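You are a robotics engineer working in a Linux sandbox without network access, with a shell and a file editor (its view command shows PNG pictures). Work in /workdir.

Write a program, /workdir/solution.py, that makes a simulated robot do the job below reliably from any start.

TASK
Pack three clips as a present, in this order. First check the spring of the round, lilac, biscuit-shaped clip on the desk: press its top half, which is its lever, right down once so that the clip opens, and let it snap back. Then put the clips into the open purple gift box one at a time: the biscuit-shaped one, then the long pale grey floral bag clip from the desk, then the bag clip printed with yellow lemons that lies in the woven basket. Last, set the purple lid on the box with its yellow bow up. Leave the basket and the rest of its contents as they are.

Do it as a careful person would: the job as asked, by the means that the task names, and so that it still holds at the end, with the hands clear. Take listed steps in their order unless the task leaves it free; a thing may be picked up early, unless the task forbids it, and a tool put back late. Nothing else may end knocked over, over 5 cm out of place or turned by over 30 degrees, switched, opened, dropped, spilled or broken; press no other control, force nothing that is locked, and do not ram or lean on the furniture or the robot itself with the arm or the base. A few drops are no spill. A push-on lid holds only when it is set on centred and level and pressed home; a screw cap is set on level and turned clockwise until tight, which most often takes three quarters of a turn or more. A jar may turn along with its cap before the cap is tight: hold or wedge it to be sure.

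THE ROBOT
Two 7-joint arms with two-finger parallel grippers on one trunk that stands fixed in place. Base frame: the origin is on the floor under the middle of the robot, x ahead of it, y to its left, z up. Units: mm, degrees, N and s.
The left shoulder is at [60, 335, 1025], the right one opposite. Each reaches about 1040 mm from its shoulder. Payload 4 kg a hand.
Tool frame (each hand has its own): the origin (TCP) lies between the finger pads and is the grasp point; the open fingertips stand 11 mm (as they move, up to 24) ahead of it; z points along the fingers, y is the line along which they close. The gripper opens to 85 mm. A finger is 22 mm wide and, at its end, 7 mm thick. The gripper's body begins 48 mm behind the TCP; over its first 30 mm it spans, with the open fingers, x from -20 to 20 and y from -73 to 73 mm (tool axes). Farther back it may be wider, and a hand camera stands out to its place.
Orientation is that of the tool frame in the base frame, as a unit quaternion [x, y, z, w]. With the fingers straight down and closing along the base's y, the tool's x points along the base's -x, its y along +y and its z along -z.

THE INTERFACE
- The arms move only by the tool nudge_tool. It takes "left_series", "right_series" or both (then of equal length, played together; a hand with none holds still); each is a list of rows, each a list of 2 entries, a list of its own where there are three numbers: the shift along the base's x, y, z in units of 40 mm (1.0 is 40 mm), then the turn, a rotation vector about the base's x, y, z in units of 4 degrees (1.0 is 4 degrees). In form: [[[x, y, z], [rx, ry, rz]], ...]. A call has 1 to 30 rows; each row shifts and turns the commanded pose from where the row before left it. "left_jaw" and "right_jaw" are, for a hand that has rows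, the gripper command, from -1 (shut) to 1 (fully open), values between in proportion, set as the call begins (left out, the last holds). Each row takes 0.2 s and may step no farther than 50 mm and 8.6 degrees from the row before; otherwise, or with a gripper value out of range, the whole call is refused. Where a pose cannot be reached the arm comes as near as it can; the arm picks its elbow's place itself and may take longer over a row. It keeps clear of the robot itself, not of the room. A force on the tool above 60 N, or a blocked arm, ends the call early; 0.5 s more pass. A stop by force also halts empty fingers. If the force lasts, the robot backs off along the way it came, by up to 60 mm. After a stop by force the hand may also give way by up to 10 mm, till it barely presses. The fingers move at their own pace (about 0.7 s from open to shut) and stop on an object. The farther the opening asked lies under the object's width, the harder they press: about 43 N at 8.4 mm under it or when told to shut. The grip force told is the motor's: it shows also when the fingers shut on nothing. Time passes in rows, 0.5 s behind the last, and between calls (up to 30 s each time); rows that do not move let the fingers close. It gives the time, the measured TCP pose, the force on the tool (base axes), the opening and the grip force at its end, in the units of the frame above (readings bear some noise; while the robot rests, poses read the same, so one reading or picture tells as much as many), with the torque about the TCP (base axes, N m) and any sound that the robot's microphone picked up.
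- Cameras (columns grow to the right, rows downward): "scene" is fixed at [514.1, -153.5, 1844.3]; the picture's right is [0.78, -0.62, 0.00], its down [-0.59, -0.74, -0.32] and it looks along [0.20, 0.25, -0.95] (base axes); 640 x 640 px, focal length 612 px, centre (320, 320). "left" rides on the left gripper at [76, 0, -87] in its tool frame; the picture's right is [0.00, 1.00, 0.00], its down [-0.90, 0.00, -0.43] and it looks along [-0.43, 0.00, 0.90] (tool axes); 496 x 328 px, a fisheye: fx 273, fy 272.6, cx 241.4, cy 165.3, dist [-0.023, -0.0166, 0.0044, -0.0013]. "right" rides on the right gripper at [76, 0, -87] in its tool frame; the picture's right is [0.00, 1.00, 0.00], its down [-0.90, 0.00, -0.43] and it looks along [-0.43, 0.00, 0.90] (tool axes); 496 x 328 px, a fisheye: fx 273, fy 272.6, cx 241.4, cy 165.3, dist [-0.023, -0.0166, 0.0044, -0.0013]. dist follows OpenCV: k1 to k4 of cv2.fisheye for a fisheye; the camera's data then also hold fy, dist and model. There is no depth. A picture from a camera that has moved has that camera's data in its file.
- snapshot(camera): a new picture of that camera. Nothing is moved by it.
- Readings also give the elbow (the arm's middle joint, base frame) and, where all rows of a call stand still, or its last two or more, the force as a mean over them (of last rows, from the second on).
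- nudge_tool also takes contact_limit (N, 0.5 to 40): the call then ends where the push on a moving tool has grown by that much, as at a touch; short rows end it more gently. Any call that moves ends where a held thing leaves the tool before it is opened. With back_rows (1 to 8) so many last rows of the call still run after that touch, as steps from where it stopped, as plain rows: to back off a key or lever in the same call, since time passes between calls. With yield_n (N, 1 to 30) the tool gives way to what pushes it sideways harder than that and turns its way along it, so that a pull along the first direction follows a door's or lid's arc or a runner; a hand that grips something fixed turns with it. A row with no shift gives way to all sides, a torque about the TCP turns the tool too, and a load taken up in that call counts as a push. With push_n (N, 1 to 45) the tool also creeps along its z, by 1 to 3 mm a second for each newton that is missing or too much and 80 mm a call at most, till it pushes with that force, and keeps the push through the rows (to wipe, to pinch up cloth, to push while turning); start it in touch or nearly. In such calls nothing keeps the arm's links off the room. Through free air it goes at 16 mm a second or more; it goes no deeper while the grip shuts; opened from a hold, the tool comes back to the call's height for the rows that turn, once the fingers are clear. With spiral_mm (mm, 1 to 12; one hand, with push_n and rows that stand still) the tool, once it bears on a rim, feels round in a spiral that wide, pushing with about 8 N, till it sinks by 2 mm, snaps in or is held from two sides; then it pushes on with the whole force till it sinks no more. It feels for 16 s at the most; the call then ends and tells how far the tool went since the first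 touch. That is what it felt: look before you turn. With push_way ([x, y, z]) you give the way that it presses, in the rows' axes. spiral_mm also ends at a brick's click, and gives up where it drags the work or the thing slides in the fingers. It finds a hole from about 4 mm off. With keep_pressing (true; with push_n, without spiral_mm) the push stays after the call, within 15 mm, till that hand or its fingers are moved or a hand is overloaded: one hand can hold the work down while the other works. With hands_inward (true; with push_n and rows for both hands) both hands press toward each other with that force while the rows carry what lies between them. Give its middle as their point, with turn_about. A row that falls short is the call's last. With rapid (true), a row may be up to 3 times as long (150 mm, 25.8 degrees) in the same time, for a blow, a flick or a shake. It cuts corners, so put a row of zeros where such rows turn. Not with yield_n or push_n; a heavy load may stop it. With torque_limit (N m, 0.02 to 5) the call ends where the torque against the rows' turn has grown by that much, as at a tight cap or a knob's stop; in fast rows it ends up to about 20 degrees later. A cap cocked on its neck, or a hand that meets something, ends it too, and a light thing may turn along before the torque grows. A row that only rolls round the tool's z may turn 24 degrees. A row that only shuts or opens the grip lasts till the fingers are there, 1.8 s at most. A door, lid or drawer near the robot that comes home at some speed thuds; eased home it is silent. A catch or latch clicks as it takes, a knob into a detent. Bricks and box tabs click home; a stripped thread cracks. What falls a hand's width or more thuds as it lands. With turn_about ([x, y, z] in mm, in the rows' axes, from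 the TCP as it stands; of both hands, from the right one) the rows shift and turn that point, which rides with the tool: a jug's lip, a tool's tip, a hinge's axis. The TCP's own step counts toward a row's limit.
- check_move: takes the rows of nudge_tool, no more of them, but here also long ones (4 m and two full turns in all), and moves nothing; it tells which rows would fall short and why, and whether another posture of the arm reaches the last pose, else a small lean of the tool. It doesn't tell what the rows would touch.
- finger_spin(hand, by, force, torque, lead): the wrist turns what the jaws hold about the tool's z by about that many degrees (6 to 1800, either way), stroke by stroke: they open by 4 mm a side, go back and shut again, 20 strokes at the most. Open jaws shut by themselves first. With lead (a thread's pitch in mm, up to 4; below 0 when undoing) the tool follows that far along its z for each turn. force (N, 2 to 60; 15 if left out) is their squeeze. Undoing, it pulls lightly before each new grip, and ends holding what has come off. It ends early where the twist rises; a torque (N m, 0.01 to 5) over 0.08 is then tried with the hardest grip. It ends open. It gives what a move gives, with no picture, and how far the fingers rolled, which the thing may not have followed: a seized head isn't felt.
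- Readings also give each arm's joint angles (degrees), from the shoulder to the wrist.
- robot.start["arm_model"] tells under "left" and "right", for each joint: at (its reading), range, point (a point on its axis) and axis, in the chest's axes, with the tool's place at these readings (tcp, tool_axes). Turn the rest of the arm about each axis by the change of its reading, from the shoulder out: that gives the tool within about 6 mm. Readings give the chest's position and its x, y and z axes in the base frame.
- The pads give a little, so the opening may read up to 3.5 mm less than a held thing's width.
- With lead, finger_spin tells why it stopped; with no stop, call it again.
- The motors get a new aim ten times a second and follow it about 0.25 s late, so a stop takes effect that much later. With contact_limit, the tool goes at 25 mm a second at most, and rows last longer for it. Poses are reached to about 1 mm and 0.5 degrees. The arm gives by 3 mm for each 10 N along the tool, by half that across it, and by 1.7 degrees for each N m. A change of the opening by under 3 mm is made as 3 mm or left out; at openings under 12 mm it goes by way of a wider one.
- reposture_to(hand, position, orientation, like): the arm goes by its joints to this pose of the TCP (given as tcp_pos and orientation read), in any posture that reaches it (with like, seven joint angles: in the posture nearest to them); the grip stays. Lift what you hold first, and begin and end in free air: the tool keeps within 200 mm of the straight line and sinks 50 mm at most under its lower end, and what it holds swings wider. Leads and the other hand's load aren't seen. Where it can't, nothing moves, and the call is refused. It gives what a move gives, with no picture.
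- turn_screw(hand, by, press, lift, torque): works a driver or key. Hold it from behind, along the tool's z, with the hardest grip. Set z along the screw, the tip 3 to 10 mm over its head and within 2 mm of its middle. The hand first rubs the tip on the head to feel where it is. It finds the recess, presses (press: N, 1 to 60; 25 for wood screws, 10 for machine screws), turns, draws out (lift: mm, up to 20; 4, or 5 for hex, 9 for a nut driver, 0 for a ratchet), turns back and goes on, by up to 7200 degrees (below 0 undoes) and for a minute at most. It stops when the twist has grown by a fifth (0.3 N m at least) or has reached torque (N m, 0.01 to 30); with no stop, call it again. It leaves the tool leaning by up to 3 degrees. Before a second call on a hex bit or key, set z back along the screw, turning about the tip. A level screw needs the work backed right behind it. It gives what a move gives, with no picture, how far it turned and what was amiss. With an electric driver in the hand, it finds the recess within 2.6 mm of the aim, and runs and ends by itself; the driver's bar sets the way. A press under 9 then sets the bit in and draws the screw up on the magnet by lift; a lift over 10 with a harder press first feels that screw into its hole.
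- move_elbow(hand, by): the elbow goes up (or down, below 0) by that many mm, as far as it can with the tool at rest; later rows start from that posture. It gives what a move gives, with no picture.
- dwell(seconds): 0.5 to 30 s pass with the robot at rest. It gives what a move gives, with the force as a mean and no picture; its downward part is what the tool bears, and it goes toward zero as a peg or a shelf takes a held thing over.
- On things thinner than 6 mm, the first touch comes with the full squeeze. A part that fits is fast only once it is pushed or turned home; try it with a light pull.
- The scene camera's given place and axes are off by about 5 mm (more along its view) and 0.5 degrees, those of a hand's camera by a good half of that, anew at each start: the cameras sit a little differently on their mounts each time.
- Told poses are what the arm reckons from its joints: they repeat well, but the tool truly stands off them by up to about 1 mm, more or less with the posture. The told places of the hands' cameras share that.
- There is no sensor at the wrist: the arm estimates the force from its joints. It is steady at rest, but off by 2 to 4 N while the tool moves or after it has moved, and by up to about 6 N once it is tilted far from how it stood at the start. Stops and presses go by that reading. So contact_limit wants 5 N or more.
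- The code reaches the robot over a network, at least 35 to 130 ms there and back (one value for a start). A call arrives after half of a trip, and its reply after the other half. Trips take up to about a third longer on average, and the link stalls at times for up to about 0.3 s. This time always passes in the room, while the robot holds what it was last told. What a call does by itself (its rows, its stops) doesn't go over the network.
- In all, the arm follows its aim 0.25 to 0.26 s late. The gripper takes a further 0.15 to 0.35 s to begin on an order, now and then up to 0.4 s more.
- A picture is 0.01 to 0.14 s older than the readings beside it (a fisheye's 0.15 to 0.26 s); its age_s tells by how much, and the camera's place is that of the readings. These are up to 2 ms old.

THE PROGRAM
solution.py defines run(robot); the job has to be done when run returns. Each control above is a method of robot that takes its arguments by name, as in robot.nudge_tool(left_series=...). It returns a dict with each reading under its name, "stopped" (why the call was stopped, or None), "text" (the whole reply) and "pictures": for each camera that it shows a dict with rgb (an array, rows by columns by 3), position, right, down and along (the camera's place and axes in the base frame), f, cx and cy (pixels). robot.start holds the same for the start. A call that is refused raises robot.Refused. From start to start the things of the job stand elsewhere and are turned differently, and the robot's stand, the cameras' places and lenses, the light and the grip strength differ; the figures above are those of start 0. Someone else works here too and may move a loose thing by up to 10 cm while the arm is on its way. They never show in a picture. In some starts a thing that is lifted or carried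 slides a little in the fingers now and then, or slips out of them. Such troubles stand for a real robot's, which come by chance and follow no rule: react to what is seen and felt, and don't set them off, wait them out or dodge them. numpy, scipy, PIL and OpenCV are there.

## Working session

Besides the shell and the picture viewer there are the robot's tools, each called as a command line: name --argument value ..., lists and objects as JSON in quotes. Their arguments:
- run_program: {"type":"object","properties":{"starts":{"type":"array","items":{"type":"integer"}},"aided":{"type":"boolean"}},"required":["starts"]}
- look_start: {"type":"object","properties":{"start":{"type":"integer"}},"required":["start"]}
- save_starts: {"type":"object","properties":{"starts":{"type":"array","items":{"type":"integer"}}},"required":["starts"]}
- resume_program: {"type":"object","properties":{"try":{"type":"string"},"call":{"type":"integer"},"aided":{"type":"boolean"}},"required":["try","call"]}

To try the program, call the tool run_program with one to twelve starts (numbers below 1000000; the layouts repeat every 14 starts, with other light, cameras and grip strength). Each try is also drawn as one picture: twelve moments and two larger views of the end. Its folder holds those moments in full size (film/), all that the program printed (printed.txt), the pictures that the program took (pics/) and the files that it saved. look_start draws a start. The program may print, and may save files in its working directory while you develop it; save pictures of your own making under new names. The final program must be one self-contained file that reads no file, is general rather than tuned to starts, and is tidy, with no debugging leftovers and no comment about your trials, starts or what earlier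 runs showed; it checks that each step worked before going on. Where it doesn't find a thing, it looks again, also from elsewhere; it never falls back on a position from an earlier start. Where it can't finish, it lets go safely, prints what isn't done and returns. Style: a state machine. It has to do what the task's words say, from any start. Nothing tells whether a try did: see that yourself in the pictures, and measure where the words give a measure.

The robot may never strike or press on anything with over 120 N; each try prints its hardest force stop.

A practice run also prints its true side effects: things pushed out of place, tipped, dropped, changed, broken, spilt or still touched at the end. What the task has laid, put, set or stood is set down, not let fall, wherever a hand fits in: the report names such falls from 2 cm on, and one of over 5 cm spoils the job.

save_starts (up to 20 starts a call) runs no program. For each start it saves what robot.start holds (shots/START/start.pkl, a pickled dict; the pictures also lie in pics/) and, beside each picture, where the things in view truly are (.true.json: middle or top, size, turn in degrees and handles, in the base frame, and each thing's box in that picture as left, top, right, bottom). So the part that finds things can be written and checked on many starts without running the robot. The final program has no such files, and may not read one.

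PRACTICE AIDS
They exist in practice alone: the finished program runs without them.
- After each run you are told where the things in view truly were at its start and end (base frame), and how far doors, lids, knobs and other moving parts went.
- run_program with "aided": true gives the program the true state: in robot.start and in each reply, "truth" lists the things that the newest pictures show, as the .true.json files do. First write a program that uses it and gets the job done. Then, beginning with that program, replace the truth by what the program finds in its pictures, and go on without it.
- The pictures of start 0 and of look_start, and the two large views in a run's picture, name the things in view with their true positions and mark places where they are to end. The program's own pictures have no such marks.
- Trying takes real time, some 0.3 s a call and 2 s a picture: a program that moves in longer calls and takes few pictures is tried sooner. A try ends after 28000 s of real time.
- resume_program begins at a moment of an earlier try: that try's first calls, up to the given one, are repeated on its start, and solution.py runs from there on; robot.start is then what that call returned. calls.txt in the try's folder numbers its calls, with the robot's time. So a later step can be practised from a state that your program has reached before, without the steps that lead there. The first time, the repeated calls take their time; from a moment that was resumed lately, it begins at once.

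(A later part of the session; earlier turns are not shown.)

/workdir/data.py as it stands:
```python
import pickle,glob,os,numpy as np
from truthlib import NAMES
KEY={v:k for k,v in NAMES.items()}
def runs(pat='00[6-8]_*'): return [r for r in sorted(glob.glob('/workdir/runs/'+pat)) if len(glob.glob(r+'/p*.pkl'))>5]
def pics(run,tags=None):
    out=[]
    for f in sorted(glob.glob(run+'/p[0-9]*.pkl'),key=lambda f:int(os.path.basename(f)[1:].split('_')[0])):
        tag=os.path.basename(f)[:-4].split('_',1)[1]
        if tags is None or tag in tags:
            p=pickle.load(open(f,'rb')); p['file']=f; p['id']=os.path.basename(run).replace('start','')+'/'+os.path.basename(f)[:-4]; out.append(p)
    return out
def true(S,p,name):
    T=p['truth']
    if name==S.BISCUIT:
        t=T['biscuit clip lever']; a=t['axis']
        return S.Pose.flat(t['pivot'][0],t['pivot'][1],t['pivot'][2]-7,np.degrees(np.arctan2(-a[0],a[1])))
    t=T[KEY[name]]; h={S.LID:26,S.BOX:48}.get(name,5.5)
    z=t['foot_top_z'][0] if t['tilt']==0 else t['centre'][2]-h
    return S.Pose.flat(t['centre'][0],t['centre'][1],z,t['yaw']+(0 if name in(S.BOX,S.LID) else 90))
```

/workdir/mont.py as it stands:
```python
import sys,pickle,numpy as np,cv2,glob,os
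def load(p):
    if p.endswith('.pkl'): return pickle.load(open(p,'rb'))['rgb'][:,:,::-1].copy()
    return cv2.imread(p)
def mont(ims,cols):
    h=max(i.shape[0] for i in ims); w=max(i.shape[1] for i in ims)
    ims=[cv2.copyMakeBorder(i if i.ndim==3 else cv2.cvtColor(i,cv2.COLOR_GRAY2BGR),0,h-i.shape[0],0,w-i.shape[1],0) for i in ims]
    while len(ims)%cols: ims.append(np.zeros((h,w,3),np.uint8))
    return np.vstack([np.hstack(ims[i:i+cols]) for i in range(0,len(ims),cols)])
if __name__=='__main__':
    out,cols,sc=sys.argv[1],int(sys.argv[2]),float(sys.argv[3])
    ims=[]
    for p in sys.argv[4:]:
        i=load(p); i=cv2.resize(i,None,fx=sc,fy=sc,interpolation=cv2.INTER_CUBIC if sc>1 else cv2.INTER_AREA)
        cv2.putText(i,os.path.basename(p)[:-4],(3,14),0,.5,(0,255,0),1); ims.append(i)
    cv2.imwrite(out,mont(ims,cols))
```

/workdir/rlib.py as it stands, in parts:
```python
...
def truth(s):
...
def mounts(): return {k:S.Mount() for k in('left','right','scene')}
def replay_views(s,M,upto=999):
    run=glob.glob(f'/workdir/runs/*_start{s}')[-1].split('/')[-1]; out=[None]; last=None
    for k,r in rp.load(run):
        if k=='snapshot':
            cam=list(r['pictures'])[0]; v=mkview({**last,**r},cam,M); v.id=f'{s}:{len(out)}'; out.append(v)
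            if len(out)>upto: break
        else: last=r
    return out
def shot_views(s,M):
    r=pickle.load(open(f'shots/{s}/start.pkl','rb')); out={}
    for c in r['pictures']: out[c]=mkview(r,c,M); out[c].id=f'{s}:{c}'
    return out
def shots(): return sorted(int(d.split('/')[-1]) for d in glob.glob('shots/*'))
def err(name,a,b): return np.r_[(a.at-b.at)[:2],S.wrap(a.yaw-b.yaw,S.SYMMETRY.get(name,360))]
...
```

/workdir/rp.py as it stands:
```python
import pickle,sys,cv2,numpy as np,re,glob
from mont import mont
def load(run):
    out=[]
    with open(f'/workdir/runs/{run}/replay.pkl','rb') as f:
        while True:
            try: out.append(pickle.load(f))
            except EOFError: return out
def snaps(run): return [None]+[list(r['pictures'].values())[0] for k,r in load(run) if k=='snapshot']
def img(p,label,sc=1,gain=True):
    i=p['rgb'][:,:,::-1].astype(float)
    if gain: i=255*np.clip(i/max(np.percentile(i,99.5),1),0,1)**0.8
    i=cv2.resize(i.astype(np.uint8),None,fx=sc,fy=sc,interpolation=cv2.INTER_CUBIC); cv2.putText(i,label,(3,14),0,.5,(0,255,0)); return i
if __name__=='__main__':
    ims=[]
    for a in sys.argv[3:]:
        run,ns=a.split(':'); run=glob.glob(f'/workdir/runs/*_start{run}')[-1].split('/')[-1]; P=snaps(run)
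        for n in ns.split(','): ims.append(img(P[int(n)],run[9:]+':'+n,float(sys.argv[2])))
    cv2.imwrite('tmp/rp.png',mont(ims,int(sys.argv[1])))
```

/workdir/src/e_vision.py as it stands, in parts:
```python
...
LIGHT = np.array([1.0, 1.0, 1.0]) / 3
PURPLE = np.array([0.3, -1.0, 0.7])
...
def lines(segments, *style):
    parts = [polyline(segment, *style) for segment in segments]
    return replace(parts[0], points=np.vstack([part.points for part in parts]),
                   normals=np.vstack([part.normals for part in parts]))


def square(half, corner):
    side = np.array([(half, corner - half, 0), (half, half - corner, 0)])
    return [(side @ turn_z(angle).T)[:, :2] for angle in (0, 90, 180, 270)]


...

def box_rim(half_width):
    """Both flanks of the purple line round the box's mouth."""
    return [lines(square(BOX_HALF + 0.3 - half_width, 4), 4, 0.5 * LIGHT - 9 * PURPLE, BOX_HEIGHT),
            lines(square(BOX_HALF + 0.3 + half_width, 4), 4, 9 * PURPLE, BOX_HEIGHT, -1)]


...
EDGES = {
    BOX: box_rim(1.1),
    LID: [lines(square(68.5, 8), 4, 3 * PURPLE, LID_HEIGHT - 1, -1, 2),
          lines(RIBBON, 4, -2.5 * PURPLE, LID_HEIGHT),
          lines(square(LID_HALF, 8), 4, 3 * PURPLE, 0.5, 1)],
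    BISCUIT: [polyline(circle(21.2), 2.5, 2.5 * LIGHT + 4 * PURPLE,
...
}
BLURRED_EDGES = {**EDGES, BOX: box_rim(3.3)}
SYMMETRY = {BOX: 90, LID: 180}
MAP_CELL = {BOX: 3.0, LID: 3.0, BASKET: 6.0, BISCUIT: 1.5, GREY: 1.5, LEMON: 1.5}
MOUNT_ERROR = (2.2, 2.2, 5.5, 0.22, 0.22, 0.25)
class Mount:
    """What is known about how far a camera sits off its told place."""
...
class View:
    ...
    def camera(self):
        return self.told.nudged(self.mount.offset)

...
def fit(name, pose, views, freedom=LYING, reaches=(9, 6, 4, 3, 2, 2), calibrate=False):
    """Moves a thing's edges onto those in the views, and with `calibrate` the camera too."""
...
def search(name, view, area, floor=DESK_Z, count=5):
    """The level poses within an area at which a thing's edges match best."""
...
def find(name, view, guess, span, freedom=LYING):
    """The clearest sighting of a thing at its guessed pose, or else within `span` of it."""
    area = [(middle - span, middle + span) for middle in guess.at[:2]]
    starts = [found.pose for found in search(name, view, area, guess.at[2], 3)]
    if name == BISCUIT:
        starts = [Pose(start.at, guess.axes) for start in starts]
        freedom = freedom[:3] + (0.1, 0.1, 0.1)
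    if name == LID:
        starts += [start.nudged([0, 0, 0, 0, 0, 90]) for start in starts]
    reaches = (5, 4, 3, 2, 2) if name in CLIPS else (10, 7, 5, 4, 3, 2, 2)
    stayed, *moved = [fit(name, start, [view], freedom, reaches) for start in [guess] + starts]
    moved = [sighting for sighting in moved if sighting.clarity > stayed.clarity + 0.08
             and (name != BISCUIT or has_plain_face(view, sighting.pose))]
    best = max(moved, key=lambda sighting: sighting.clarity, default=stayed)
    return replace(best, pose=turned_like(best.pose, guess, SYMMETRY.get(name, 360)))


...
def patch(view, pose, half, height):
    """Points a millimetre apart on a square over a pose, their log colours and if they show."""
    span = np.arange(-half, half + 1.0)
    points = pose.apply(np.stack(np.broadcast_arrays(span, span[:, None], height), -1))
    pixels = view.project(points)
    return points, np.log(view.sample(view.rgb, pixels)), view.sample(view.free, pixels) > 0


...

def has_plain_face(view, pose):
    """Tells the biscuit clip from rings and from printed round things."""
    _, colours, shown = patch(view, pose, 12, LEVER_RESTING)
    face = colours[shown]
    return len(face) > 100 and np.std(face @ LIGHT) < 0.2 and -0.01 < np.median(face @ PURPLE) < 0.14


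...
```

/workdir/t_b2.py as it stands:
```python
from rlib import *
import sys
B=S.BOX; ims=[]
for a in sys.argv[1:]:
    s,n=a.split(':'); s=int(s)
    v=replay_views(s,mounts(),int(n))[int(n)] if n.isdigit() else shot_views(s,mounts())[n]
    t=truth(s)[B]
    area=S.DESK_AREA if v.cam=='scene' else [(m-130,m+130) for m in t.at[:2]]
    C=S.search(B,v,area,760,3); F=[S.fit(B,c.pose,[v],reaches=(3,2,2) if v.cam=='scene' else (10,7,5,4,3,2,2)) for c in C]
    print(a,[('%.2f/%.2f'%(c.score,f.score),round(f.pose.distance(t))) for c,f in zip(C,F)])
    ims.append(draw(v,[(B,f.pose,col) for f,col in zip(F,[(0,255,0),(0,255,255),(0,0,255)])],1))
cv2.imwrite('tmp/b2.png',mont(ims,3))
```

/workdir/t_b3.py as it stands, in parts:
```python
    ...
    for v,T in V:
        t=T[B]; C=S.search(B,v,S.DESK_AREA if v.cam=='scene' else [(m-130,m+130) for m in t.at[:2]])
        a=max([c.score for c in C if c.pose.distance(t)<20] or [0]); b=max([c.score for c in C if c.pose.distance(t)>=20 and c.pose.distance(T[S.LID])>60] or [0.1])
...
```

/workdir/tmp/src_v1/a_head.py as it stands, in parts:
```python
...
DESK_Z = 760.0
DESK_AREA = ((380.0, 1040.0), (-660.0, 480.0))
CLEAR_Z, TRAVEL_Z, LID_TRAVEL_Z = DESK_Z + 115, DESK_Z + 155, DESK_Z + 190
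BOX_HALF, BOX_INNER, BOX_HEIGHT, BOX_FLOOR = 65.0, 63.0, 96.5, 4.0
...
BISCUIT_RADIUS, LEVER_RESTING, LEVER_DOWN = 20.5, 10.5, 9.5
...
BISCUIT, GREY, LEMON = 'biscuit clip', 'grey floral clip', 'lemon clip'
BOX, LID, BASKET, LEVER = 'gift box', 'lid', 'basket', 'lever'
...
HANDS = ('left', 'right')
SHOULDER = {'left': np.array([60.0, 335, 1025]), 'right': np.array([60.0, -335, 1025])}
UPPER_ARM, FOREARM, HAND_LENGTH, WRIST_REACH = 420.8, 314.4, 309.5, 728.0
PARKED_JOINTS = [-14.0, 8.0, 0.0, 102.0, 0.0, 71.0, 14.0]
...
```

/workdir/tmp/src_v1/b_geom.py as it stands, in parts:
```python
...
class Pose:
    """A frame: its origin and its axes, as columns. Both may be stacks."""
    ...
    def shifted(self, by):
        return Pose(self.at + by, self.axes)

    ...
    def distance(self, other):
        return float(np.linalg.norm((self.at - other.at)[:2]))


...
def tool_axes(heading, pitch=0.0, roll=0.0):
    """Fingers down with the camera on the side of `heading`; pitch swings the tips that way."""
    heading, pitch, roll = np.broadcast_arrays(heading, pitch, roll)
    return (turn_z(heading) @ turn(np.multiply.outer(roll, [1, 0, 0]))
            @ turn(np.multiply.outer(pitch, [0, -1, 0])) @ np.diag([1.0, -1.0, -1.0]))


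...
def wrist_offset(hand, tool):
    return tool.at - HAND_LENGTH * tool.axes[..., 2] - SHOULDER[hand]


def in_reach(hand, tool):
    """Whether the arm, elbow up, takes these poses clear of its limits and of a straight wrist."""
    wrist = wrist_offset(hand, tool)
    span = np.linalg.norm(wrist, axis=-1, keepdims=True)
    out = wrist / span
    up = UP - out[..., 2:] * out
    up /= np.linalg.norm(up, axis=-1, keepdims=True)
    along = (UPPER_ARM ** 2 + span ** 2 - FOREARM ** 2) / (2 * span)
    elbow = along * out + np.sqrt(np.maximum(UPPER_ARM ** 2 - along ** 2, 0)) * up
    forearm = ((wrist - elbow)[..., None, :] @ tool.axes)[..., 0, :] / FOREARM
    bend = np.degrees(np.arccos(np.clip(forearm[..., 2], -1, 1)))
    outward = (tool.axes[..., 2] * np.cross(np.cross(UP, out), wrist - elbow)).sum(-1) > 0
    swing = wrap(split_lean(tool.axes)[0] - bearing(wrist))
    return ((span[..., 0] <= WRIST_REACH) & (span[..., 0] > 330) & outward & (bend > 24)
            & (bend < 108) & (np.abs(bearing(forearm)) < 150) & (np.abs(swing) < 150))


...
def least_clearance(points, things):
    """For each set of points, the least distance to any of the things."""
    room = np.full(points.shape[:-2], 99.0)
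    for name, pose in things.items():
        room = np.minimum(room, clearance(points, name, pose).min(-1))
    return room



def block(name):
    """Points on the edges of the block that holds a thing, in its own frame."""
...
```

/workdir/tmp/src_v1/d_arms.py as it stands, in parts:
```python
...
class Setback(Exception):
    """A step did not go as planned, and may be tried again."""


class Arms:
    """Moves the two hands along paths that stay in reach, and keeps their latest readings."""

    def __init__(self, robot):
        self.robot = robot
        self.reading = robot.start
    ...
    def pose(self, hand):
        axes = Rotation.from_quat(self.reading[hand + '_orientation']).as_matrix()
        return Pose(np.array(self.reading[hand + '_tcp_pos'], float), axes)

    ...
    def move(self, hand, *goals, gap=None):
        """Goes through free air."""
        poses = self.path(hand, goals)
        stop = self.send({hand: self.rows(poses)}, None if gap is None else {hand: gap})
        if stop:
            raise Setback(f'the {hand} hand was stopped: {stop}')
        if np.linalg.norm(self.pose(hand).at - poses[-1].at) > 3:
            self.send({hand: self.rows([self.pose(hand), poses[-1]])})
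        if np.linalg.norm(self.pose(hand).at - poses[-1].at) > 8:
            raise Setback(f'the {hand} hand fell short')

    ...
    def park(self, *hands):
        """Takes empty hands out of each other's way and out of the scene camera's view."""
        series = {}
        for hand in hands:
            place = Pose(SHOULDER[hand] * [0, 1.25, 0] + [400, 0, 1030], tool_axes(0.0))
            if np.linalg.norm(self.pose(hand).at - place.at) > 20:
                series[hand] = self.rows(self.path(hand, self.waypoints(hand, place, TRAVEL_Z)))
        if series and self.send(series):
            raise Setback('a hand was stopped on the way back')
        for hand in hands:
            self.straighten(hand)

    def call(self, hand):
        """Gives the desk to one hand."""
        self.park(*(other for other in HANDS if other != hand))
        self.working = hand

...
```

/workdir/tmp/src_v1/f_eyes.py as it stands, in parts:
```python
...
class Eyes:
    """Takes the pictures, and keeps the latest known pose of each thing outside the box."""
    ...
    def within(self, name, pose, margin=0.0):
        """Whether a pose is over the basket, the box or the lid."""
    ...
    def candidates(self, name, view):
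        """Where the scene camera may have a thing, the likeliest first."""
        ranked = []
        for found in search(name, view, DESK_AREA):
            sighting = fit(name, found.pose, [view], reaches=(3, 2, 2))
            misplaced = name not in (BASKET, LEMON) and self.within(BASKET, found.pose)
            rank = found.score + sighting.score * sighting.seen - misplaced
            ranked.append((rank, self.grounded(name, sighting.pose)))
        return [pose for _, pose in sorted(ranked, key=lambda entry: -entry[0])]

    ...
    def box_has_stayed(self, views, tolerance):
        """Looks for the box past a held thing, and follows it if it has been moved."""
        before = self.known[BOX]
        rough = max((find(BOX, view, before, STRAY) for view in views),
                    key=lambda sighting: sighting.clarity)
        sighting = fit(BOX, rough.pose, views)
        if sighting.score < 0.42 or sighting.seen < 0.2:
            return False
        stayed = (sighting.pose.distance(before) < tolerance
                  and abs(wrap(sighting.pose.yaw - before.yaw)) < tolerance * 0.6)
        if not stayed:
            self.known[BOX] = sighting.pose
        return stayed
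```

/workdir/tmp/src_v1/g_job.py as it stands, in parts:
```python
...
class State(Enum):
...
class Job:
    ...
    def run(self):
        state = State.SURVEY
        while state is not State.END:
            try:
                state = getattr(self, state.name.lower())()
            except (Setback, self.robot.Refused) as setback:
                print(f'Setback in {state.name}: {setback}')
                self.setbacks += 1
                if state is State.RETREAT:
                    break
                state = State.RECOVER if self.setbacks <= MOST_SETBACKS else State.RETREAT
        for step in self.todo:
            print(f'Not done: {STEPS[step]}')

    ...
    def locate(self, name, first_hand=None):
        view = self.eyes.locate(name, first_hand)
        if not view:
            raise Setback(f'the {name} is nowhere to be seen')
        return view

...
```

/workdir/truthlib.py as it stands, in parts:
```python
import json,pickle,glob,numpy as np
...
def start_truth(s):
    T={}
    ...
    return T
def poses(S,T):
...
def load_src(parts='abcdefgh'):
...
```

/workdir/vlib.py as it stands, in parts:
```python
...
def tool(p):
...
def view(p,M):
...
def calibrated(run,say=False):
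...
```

View /workdir/tmp/b2.png

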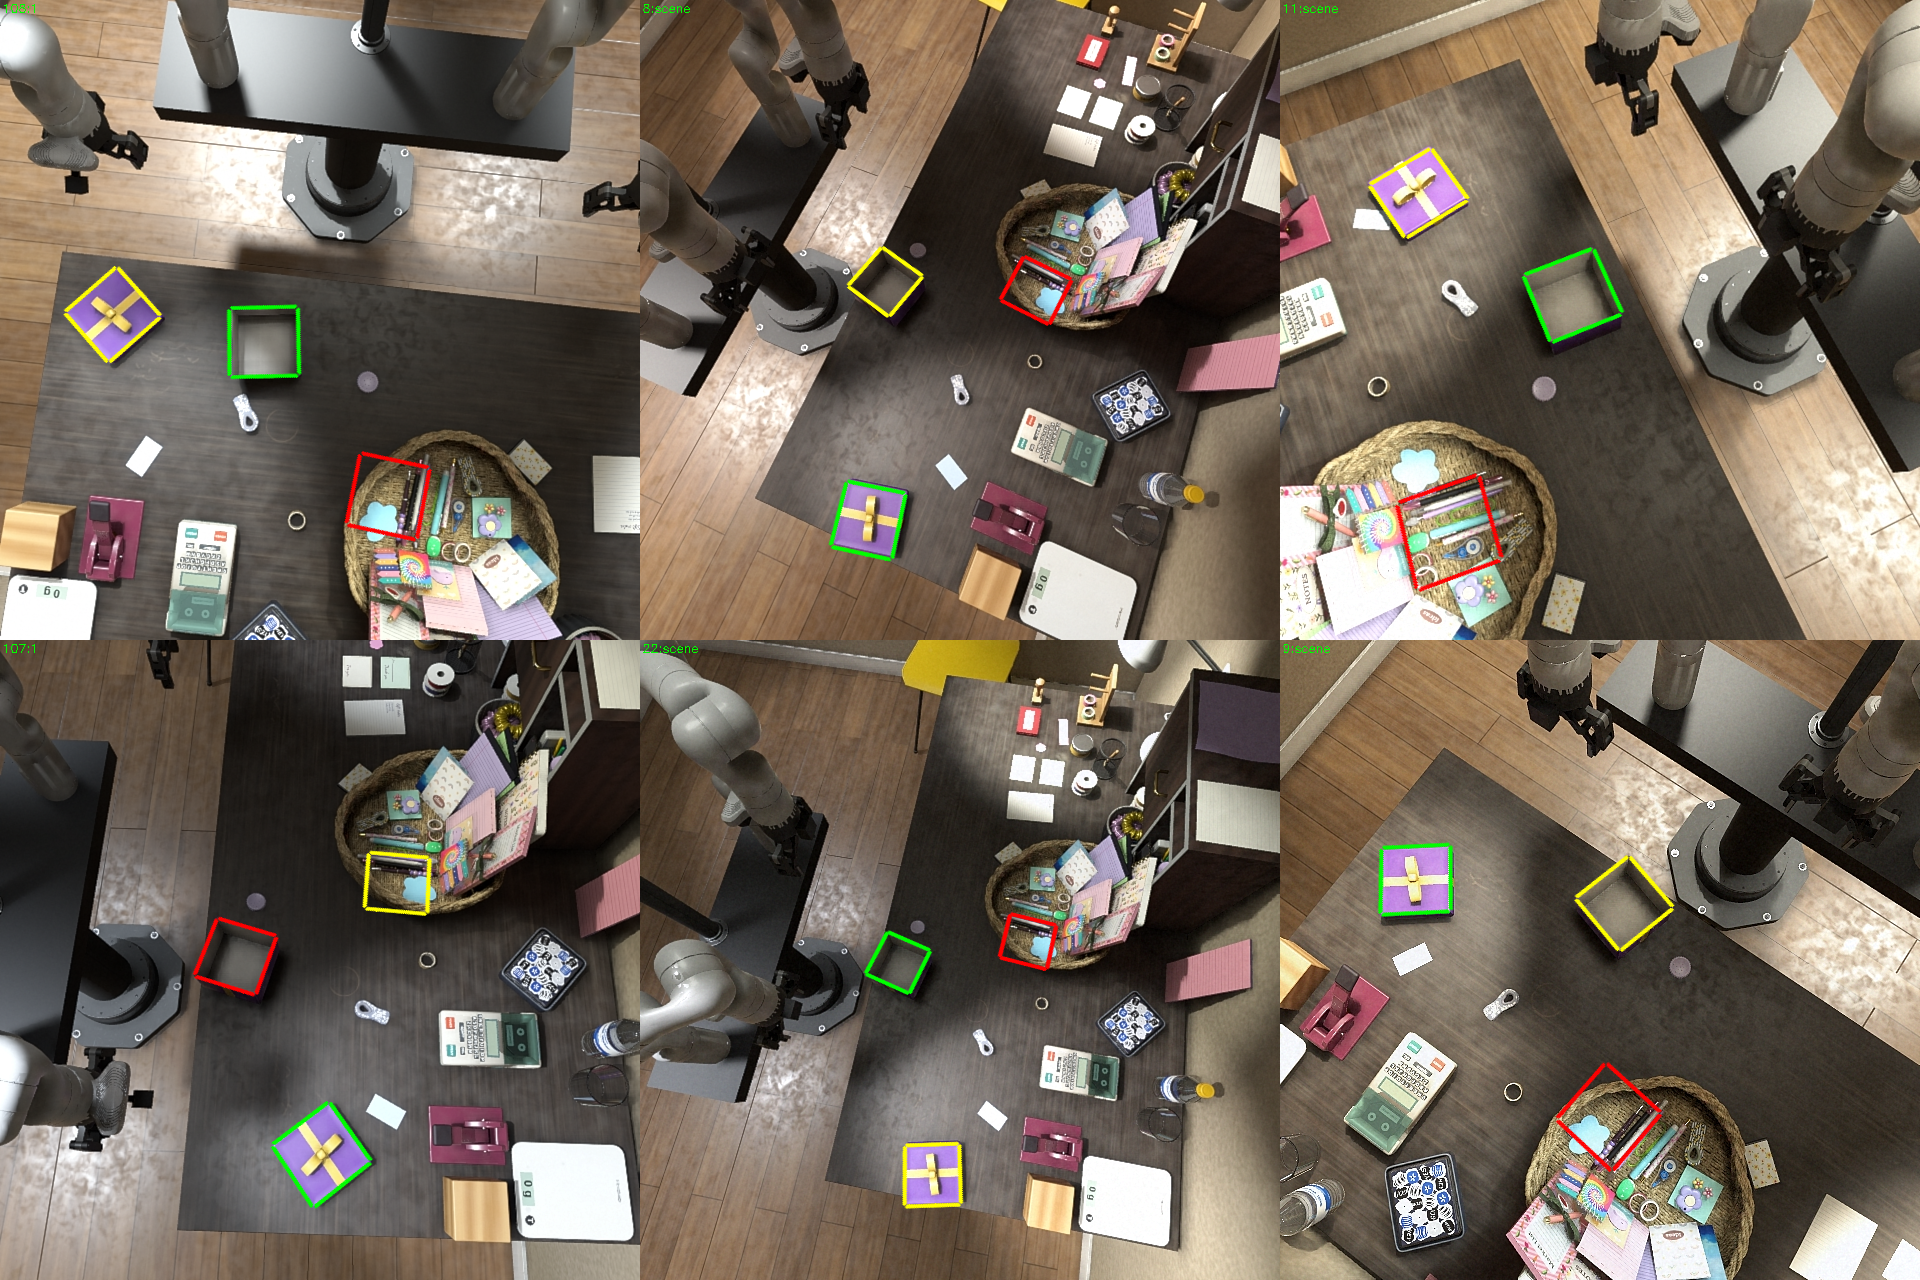

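```bash
cd /workdir && python - <<'E'
def sub(p,pairs):
    s=open(p).read()
    for a,b in pairs:
        assert s.count(a)==1,(p,a,s.count(a)); s=s.replace(a,b)
    open(p,'w').write(s)
sub('src/e_vision.py',[
('''def box_rim(half_width):
    """Both flanks of the purple line round the box's mouth."""
    return [lines(square(BOX_HALF + 0.3 - half_width, 4), 4, 0.5 * LIGHT - 9 * PURPLE, BOX_HEIGHT),
            lines(square(BOX_HALF + 0.3 + half_width, 4), 4, 9 * PURPLE, BOX_HEIGHT, -1)]
''','''def box_rim(half_width, gain):
    """Both flanks of the thin purple line round the box's mouth."""
    inner, outer = (square(BOX_HALF + 0.3 + side * half_width, 4) for side in (-1, 1))
    return [lines(inner, 4, gain * (0.05 * LIGHT - PURPLE), BOX_HEIGHT),
            lines(outer, 4, gain * PURPLE, BOX_HEIGHT, -1)]
'''),
('box_rim(1.1)','box_rim(1.1, 12)'),('box_rim(3.3)','box_rim(3.0, 25)'),
('MAP_CELL = {BOX: 3.0','MAP_CELL = {BOX: 2.5'),
('''    moved = [sighting for sighting in moved if sighting.clarity > stayed.clarity + 0.08
             and (name != BISCUIT or has_plain_face(view, sighting.pose))]
''','''    if name == BOX and is_lookalike(BOX, view, stayed.pose):
        stayed.score = 0.0
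    moved = [sighting for sighting in moved if sighting.clarity > stayed.clarity + 0.08
             and not is_lookalike(name, view, sighting.pose)]
'''),
('''def has_plain_face(view, pose):
    """Tells the biscuit clip from rings and from printed round things."""
    _, colours, shown = patch(view, pose, 12, LEVER_RESTING)
    face = colours[shown]
    return len(face) > 100 and np.std(face @ LIGHT) < 0.2 and -0.01 < np.median(face @ PURPLE) < 0.14
''','''def is_lookalike(name, view, pose):
    """Tells the box from the lid, and the biscuit clip from rings and printed round things."""
    if name == BOX:
        _, colours, shown = patch(view, pose, 55, BOX_HEIGHT)
        return shown.sum() > 1000 and np.median(colours[shown] @ PURPLE) > 0.1
    if name == BISCUIT:
        _, colours, shown = patch(view, pose, 12, LEVER_RESTING)
        face = colours[shown]
        return (len(face) < 100 or np.std(face @ LIGHT) > 0.2
                or not -0.01 < np.median(face @ PURPLE) < 0.14)
    return False
'''),
])
sub('src/a_head.py',[
("DESK_AREA = ((380.0, 1040.0), (-660.0, 480.0))","WORK_AREA = ((400.0, 950.0), (-660.0, 480.0))\nBASKET_AREA = ((400.0, 1150.0), (-660.0, 480.0))"),
("UPPER_ARM, FOREARM,","PARKING = {'left': np.array([400.0, 419, 1030]), 'right': np.array([400.0, -419, 1030])}\nOTHER = {'left': 'right', 'right': 'left'}\nUPPER_ARM, FOREARM,"),
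])
sub('src/b_geom.py',[
('''    """Whether the arm, elbow up, takes these poses clear of its limits and of a straight wrist."""
    wrist = wrist_offset(hand, tool)
''','''    """Whether the arm, elbow up, takes these poses clear of its limits and of the parked hand."""
    wrist = wrist_offset(hand, tool)
    apart = np.minimum(*(np.linalg.norm((point - PARKING[OTHER[hand]])[..., :2], axis=-1)
                         for point in (tool.at, wrist + SHOULDER[hand])))
'''),
("& (np.abs(swing) < 150))","& (np.abs(swing) < 150)\n            & (apart > 240))"),
("    return room\n\n\n\ndef block","    return room\n\n\ndef block"),
])
sub('src/d_arms.py',[
('''    """A step did not go as planned, and may be tried again."""
''','''    """A step did not go as planned, and may be tried again."""
    weight = 1


class GraveSetback(Setback):
    """A setback that is worth only a few more tries."""
    weight = 5
'''),
("raise Setback(f'the {hand} hand was stopped: {stop}')","raise GraveSetback(f'the {hand} hand was stopped: {stop}')"),
("raise Setback('a hand was stopped on the way back')","raise GraveSetback('a hand was stopped on the way back')"),
("place = Pose(SHOULDER[hand] * [0, 1.25, 0] + [400, 0, 1030], tool_axes(0.0))","place = Pose(PARKING[hand], tool_axes(0.0))"),
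("self.park(*(other for other in HANDS if other != hand))","self.park(OTHER[hand])"),
])
sub('src/f_eyes.py',[
('''        for found in search(name, view, DESK_AREA):
            sighting = fit(name, found.pose, [view], reaches=(3, 2, 2))
            misplaced = name not in (BASKET, LEMON) and self.within(BASKET, found.pose)
''','''        for found in search(name, view, BASKET_AREA if name == BASKET else WORK_AREA):
            sighting = fit(name, found.pose, [view], reaches=(3, 2, 2))
            misplaced = (name not in (BASKET, LEMON) and self.within(BASKET, found.pose)
                         or name not in (BASKET, LID) and self.within(LID, found.pose))
'''),
('''        before = self.known[BOX]
        rough''','''        before = self.known[BOX]
        if not views:
            return False
        rough'''),
])
s=open('src/g_job.py').read()
s=s.replace("raise Setback(f'the {name} is nowhere to be seen')","raise GraveSetback(f'the {name} is nowhere to be seen')")
s=s.replace("self.setbacks += 1\n                if state is State.RETREAT","self.setbacks += getattr(setback, 'weight', 1)\n                if state is State.RETREAT")
open('src/g_job.py','w').write(s)
E
sed -i 's/S.DESK_AREA/S.WORK_AREA/' t_b2.py t_b3.py t_box.py t_scene.py
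cat > t_all.py <<'E'
from rlib import *
import sys,types
from truthlib import load_src
import rlib
S=rlib.S=load_src('abcdef')
def sc():
    for s in range(100,116): yield s,rlib.replay_views(s,rlib.mounts(),1)[1]
    for s in shots():
        if not 100<=s<116: yield s,rlib.shot_views(s,rlib.mounts())['scene']
k=int(sys.argv[1]); n=0; bad=[]
for i,(s,v) in enumerate(sc()):
    if i%2!=k: continue
    T=truth(s); E=S.Eyes(None,None); n+=1
    for name in (S.BASKET,S.LID,S.BOX)+S.CLIPS:
        C=E.candidates(name,v)
        if C: E.known[name]=C[0]
        t=T.get(name) if name!=S.BASKET else (T[S.LEMON].shifted([125,-48,-9]) if S.LEMON in T else None)
        if t is None: continue
        r=[j for j,c in enumerate(C) if c.distance(t)<45]
        if r[:1]!=[0]: bad.append((v.id,name,r[:1],C[0].at[:2].round() if C else None,t.at[:2]))
print(n,*bad,sep='\n')
E
(python t_all.py 0 > tmp/o1 &  python t_all.py 1 > tmp/o2; wait); cat tmp/o1 tmp/o2; python t_box.py hand
```

```text
30
('8:scene', 'gift box', [], array([ 727., -517.]), array([541., -23.]))
30
183 median 0.68 1015:left 0.10!64 | 1001:left 0.16!63 | 7:left 0.26!133 | 102:4 0.28!145 | 105:left 0.30!18 | 100:left 0.42!143 | 1000:right 0.48 | 3:left 0.49 | 17:left 0.49 | 1003:left 0.50 | 108:right 0.50 | 1014:right 0.50 | 6:right 0.50 | 19:left 0.50 | 10:right 0.51 | 101:right 0.51
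['102:4 0.28!145', '102:5 0.64!97', '102:7 0.79!98', '102:8 0.79!98', '109:4 0.81!78', '109:5 0.76!78', '109:6 0.82!77', '109:7 0.78!75', '109:8 0.83!78', '7:left 0.26!133', '100:left 0.42!143', '105:left 0.30!18', '1001:left 0.16!63', '1015:left 0.10!64']
false 112:4 0.30 | 110:5 0.30 | 3:left 0.31 | 101:left 0.33 | 1011:left 0.35 | 14:right 0.36 | 102:5 0.55 | 109:8 0.76 | 102:8 0.77 | 109:6 0.81
```

```bash
cd /workdir && cat > t_b4.py <<'E'
from rlib import *
v=shot_views(8,mounts())['scene']; T=truth(8); t=T[S.BOX]
for c in S.search(S.BOX,v,S.WORK_AREA,760,10):
    f=S.fit(S.BOX,c.pose,[v],reaches=(3,2,2)); print(c.pose.at,'%.2f %.2f'%(c.score,f.score),err(S.BOX,c.pose,t),err(S.BOX,f.pose,t))
E
python t_b4.py; cat > t_c2.py <<'E'
from vlib import *
for r in runs(): calibrated(r,True)
E
python t_c2.py | cut -c1-150; cat t_misc.py | head -60
```

```text
[ 730.  -512.5  760. ] 0.34 0.55 [ 189.   -489.5    23.47] [ 185.76 -494.08   25.86]
[847.5 235.  760. ] 0.26 0.32 [306.5  258.     9.26] [307.48 260.44   9.96]
[875. 100. 760.] 0.26 0.32 [334.   123.     9.26] [334.28 126.29  10.35]
[937.5 227.5 760. ] 0.25 0.33 [396.5  250.5    9.26] [399.5  253.55   8.44]
[927.5  97.5 760. ] 0.25 0.34 [386.5  120.5    9.26] [386.72 123.61   8.28]
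[537.5 -20.  760. ] 0.25 0.46 [-3.5   3.   -0.21] [-13.57   6.5   -0.14]
[837.5 155.  760. ] 0.21 0.30 [296.5  178.     4.53] [296.35 178.39   4.  ]
[ 512.5 -152.5  760. ] 0.21 0.24 [ -28.5  -129.5    -0.21] [ -28.02 -130.82   -0.21]
[932.5 165.  760. ] 0.20 0.27 [391.5  188.     9.26] [392.23 189.43   7.62]
[937.5 295.  760. ] 0.20 0.31 [396.5  318.    -9.68] [392.9  321.32 -10.75]
6_start0 right 4 err [-0.12  1.15  0.01  0.19] sc 0.87 [ 1.2  -0.79 -0.79 -0.05  0.02 -0.  ] [0.98 1.12 0.41 0.15 0.16 0.24]
7_start1 left 3 err [ 1.13 -0.76 -0.01 -0.6 ] sc 0.76 [-1.95  0.93 -1.96 -0.06  0.07  0.02] [0.7  0.65 0.44 0.16 0.17 0.25]
7_start1 right 3 err [ 1.29  0.51  0.01 -0.48] sc 0.83 [ 2.   -3.73 -0.06  0.06  0.03  0.01] [0.65 0.64 0.43 0.16 0.16 0.25]
_start11 left 3 err [-0.59  0.97 -0.   -0.45] sc 0.78 [-0.28 -0.43 -1.72  0.06  0.07  0.02] [0.67 0.65 0.44 0.16 0.16 0.25]
_start11 right 3 err [-0.81  0.66 -0.02 -0.51] sc 0.79 [ 1.76  2.13 -4.55 -0.04  0.12  0.03] [0.68 0.66 0.44 0.16 0.16 0.25]
7_start8 left 3 err [ 1.05  0.33 -0.    0.24] sc 0.77 [-1.63 -0.24 -0.62 -0.14  0.07  0.02] [0.69 0.64 0.44 0.16 0.17 0.25]
7_start8 right 3 err [-0.04  0.13 -0.    0.27] sc 0.72 [ 1.53 -1.69 -1.92 -0.07 -0.03 -0.01] [0.69 0.68 0.44 0.17 0.17 0.25]
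_start10 left 3 err [0.23 0.09 0.02 0.14] sc 0.80 [ 1.96 -0.34  1.61  0.01  0.04 -0.01] [0.65 0.64 0.43 0.15 0.16 0.24]
_start10 right 3 err [-0.1   0.14 -0.03  0.2 ] sc 0.85 [ 0.94  3.65 -5.35 -0.07  0.02  0.  ] [0.67 0.64 0.44 0.15 0.16 0.25]
_start12 left 3 err [-0.24  0.43 -0.01 -0.3 ] sc 0.86 [-2.03  0.37 -2.81 -0.01 -0.01 -0.  ] [0.65 0.64 0.44 0.15 0.16 0.25]
_start12 right 3 err [-0.19  1.24 -0.01 -0.31] sc 0.79 [ 0.61 -0.58 -3.2  -0.11  0.04  0.01] [0.68 0.65 0.44 0.16 0.17 0.25]
_start13 left 3 err [ 0.67 -0.55  0.01 -0.22] sc 0.83 [-1.23 -0.79  1.85 -0.02 -0.01 -0.  ] [0.65 0.62 0.43 0.15 0.16 0.25]
_start13 right 3 err [ 0.73 -1.14 -0.01  0.2 ] sc 0.72 [ 0.13  0.73 -2.5  -0.2  -0.1  -0.02] [0.69 0.66 0.45 0.16 0.17 0.25]
8_start2 left 3 err [0.24 0.78 0.02 0.31] sc 0.85 [-0.38  0.04  6.14 -0.09  0.08  0.02] [0.65 0.62 0.43 0.15 0.16 0.25]
8_start2 right 3 err [-0.87 -0.29 -0.01  0.18] sc 0.85 [ 0.97  1.78 -0.71 -0.03  0.09  0.02] [0.65 0.63 0.44 0.15 0.16 0.25]
_start28 left 3 err [ 0.04  0.01  0.01 -0.12] sc 0.84 [ 0.95  0.11  3.79  0.08 -0.02 -0.03] [0.64 0.63 0.43 0.15 0.15 0.24]
_start28 right 3 err [-0.49  0.41 -0.01  0.43] sc 0.86 [-1.82  0.84 -2.87 -0.13 -0.23 -0.05] [0.65 0.62 0.44 0.15 0.16 0.25]
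_start29 left 3 err [ 0.1  -0.25 -0.   -0.31] sc 0.82 [ 1.4  -1.44 -1.99  0.01  0.07  0.02] [0.68 0.64 0.44 0.16 0.17 0.25]
_start29 right 3 err [-0.15 -1.01 -0.03 -0.76] sc 0.77 [ 0.26  0.72 -8.26  0.08 -0.13 -0.03] [0.7  0.69 0.44 0.17 0.17 0.25]
8_start3 left 3 err [-0.14  1.12  0.   -0.18] sc 0.85 [ 0.08 -0.1   0.42 -0.08 -0.02 -0.01] [0.65 0.63 0.44 0.15 0.16 0.25]
8_start3 right 1 err [-1.98  1.27  0.02  0.34] sc 0.74 [-0.01 -0.22  7.14  0.   -0.01 -0.  ] [2.19 2.19 0.74 0.2  0.2  0.25]
8_start4 left 3 err [ 0.07  1.55 -0.01 -0.02] sc 0.86 [ 2.15  1.13 -3.57  0.02  0.02  0.  ] [0.66 0.62 0.44 0.15 0.16 0.25]
8_start4 right 3 err [-0.11  0.21 -0.01 -0.11] sc 0.88 [-3.27  1.66 -0.43 -0.13 -0.07 -0.01] [0.64 0.61 0.44 0.15 0.16 0.25]
8_start5 left 3 err [ 0.86 -0.91  0.   -0.23] sc 0.83 [ 1.14 -0.23 -0.1   0.02 -0.   -0.  ] [0.65 0.64 0.44 0.16 0.16 0.25]
8_start5 right 3 err [ 1.55 -0.63 -0.   -0.21] sc 0.84 [-1.69  0.09 -1.1  -0.08 -0.15 -0.04] [0.66 0.63 0.44 0.15 0.16 0.25]
8_start6 left 3 err [-0.16 -0.12 -0.02  0.06] sc 0.92 [ 0.08  0.26 -4.85 -0.04 -0.1  -0.12] [0.65 0.67 0.43 0.14 0.15 0.23]
8_start6 right 3 err [ 0.61 -0.23 -0.01 -0.12] sc 0.90 [ 1.55  0.39 -1.93 -0.01 -0.01 -0.  ] [0.63 0.62 0.43 0.15 0.15 0.25]
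8_start7 left 3 err [-0.03 -0.46 -0.02  0.11] sc 0.78 [ 1.14  1.82 -5.22  0.02  0.09  0.02] [0.68 0.67 0.44 0.16 0.17 0.25]
8_start7 right 3 err [-0.79 -0.08 -0.02 -0.26] sc 0.85 [ 1.05  0.53 -5.94 -0.   -0.11 -0.02] [0.66 0.65 0.44 0.15 0.16 0.25]
8_start9 left 3 err [-0.11  0.42  0.    0.59] sc 0.78 [ 2.94 -1.65 -1.2   0.    0.16  0.04] [0.68 0.65 0.44 0.16 0.17 0.25]
8_start9 right 3 err [-0.18  0.14 -0.01  0.27] sc 0.79 [-2.55 -0.11 -3.51 -0.   -0.06 -0.01] [0.67 0.66 0.44 0.16 0.16 0.25]
from vlib import *
import pickle
for s in (0,3,7,12):
    st=pickle.load(open(f'shots/{s}/start.pkl','rb'))
    for h in S.HANDS:
        t=S.Pose(np.array(st[h+'_tcp_pos']),S.Rotation.from_quat(st[h+'_orientation']).as_matrix())
        q=t.inverse()@S.View(st['pictures'][h],S.Mount()).told; print(s,h,q.at,S.rotation_vector(q.axes@S.CAMERA_AXES.T),st['pictures'][h]['f'],st['pictures'][h].get('model'))
for r in runs():
    P=pics(r); M=calibrated(r)
    if not any(p['tag']=='lidover' for p in P): continue
    k=[i for i,p in enumerate(P) if p['tag']=='lidover'][0]
    over=P[k]; tb=true(S,over,S.BOX)
    pb=[p for p in P[:k] if p['tag']=='box'][-1]
    bv=S.fit(S.BOX,true(S,pb,S.BOX),[view(pb,M)])
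    near=[p for p in P[:k] if p['tag']=='lidnear'][-1]; down=[p for p in P[:k] if p['tag']=='liddown'][-1]
    lid=S.fit(S.LID,true(S,near,S.LID),[view(near,M)]).pose
    held=tool(down).inverse()@lid
    V=[]
    for p in P[k-2:k]:
        v=view(p,M); v.hide((tool(p)@held).apply([(x,y,z) for x in(-70,70) for y in np.linspace(-70,70,9) for z in (0,30)]+[(y,x,z) for x in(-70,70) for y in np.linspace(-70,70,9) for z in (0,30)])); V.append(v)
    j=S.fit(S.BOX,bv.pose,V)
    f=S.fit(S.LID,tool(over)@held,[view(over,M)],freedom=(6,6,4,5,5,6),reaches=(20,14,9,6,4,3,2,2)); t=over['truth']['box lid']
    e=np.r_[f.pose.apply([0,0,26])[0]-t['centre'],S.wrap(f.pose.yaw-t['yaw'],90)]
    print(r[-7:],'top',err(S.BOX,bv.pose,tb)[[0,1,3]].round(1),'joint',err(S.BOX,j.pose,tb)[[0,1,3]].round(1),'%.2f/%.2f'%(j.score,j.seen),'lid',e[[0,1,3]].round(1),'relT',(e-err(S.BOX,bv.pose,tb))[[0,1,3]].round(1),'relJ',(e-err(S.BOX,j.pose,tb))[[0,1,3]].round(1))
```

```bash
cd /workdir && cat > t_c3.py <<'E'
import vlib; from vlib import *
sets=[]
for r in runs():
    P=pics(r)
    for h in S.HANDS:
        Q=[p for p in P if p['camera']==h and p['tag'] in('box','biscuit','grey','presshover','biscuithover','greyhover','biscuitnear','greynear','pressready','lever') or p['camera']==h and p['tag'].endswith('packed')]
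        if not Q: continue
        b=true(S,Q[0],S.BOX); Q=[p for p in Q if true(S,p,S.BOX).distance(b)<.5]; M=mounts()
        V=[view(p,M) for p in Q]; V=[v for v in V if S.fit(S.BOX,b,[v],reaches=(2,)).seen>.35]
        if len(V)>4: sets.append((b,V))
print(len(sets),[ (len(V),round(min(v.camera.at[2] for v in V)-856)) for b,V in sets])
for rad in (64.3,64.6,65,65.3,65.6):
  for H in (96.5,):
    S.EDGES[S.BOX]=[S.lines(S.square(rad-1.1,4),4,12*(.05*S.LIGHT-S.PURPLE),H),S.lines(S.square(rad+1.1,4),4,12*S.PURPLE,H,-1)]
    R=[]
    for b,V in sets:
        m=S.Mount()
        for v in V: v.mount=m
        s=S.fit(S.BOX,b,V,reaches=(12,9,6,4,3,2,2,2),calibrate=True); R.append([s.score,*m.offset[:3],s.pose.distance(b)])
    print(rad,H,np.mean(R,0).round(3).tolist(),np.std(R,0))
E
python t_c3.py; python t_misc.py | tail -14
```

```text
23 [(5, 182), (8, 144), (8, 144), (5, 150), (9, 146), (8, 143), (6, 152), (7, 151), (7, 146), (6, 152), (6, 151), (6, 151), (5, 149), (8, 144), (7, 146), (7, 147), (5, 150), (6, 152), (5, 150), (6, 143), (7, 146), (5, 150), (7, 146)]
64.3 96.5 [0.829, 0.051, -0.008, 1.152, 0.889] [0.04 1.63 1.27 2.76 0.49]
64.6 96.5 [0.828, 0.097, 0.111, 0.383, 0.861] [0.04 1.65 1.28 2.77 0.44]
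65 96.5 [0.827, 0.155, 0.269, -0.64, 0.847] [0.04 1.68 1.29 2.78 0.4 ]
65.3 96.5 [0.827, 0.199, 0.389, -1.407, 0.85] [0.04 1.7  1.3  2.78 0.39]
65.6 96.5 [0.826, 0.241, 0.505, -2.174, 0.87] [0.04 1.73 1.31 2.79 0.39]
_start0 top [-0.1  1.5  0.2] joint [0.8 1.7 0.9] 0.69/0.69 lid [0.2 1.5 0.1] relT [ 0.3  0.  -0.2] relJ [-0.6 -0.2 -0.8]
_start1 top [ 1.6  0.7 -0.5] joint [ 0.9  1.8 -0.5] 0.60/0.83 lid [ 1.3  0.4 -0.1] relT [-0.2 -0.4  0.4] relJ [ 0.4 -1.5  0.4]
start11 top [-0.7 -0.  -0.5] joint [-0.9  1.  -0.6] 0.53/1.00 lid [-0.8  1.7 -0.2] relT [-0.1  1.7  0.3] relJ [0.1 0.7 0.4]
_start8 top [-0.1 -0.5  0.2] joint [ 0.4 -0.1  0.2] 0.52/0.86 lid [0.3 0.1 0.2] relT [ 0.3  0.5 -0.1] relJ [-0.1  0.1 -0. ]
start10 top [-0.3  0.5  0.2] joint [-0.1 -0.8  0.4] 0.64/1.00 lid [-0.2  0.8 -0.4] relT [ 0.1  0.3 -0.6] relJ [-0.1  1.5 -0.8]
start12 top [-0.1  1.1 -0.3] joint [-0.1  1.6 -0.2] 0.64/1.00 lid [-0.4  2.3  0.2] relT [-0.3  1.2  0.5] relJ [-0.3  0.7  0.3]
_start2 top [-1.  -1.1  0.1] joint [-0.9  0.   0.5] 0.66/1.00 lid [0.2 0.6 0.1] relT [ 1.3  1.7 -0. ] relJ [ 1.2  0.6 -0.4]
start28 top [-0.5  0.1  0.4] joint [ 0.  -0.4  0.4] 0.67/0.95 lid [-0.2  0.8  0.6] relT [0.3 0.6 0.2] relJ [-0.2  1.2  0.2]
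start29 top [-0.1 -1.5 -0.8] joint [ 0.5 -1.2 -0.4] 0.53/1.00 lid [ 0.1  0.1 -0.7] relT [0.2 1.6 0.1] relJ [-0.4  1.3 -0.2]
_start3 top [-1.7 -0.3 -0.2] joint [ 0.5 -0.1 -0.1] 0.69/0.81 lid [-1.6  0.   0.7] relT [0.1 0.3 0.9] relJ [-2.1  0.2  0.8]
_start4 top [-0.   0.1 -0.1] joint [-0.2  1.2 -0.1] 0.69/0.86 lid [-0.6  0.6  0. ] relT [-0.6  0.6  0.2] relJ [-0.4 -0.5  0.2]
_start5 top [ 1.9 -0.5 -0.2] joint [ 1.7 -0.7 -0.4] 0.60/0.93 lid [ 1.4 -0.   0.1] relT [-0.5  0.5  0.3] relJ [-0.2  0.7  0.5]
_start6 top [ 0.5 -0.2 -0.6] joint [ 0.3 -0.7 -0.4] 0.72/0.93 lid [ 0.2  0.5 -0.2] relT [-0.3  0.7  0.4] relJ [-0.1  1.2  0.3]
_start7 top [-1.2 -0.2 -0.2] joint [-0.6 -0.6 -0.2] 0.59/1.00 lid [-0.8  1.4 -0.7] relT [ 0.4  1.6 -0.4] relJ [-0.2  2.  -0.5]
```

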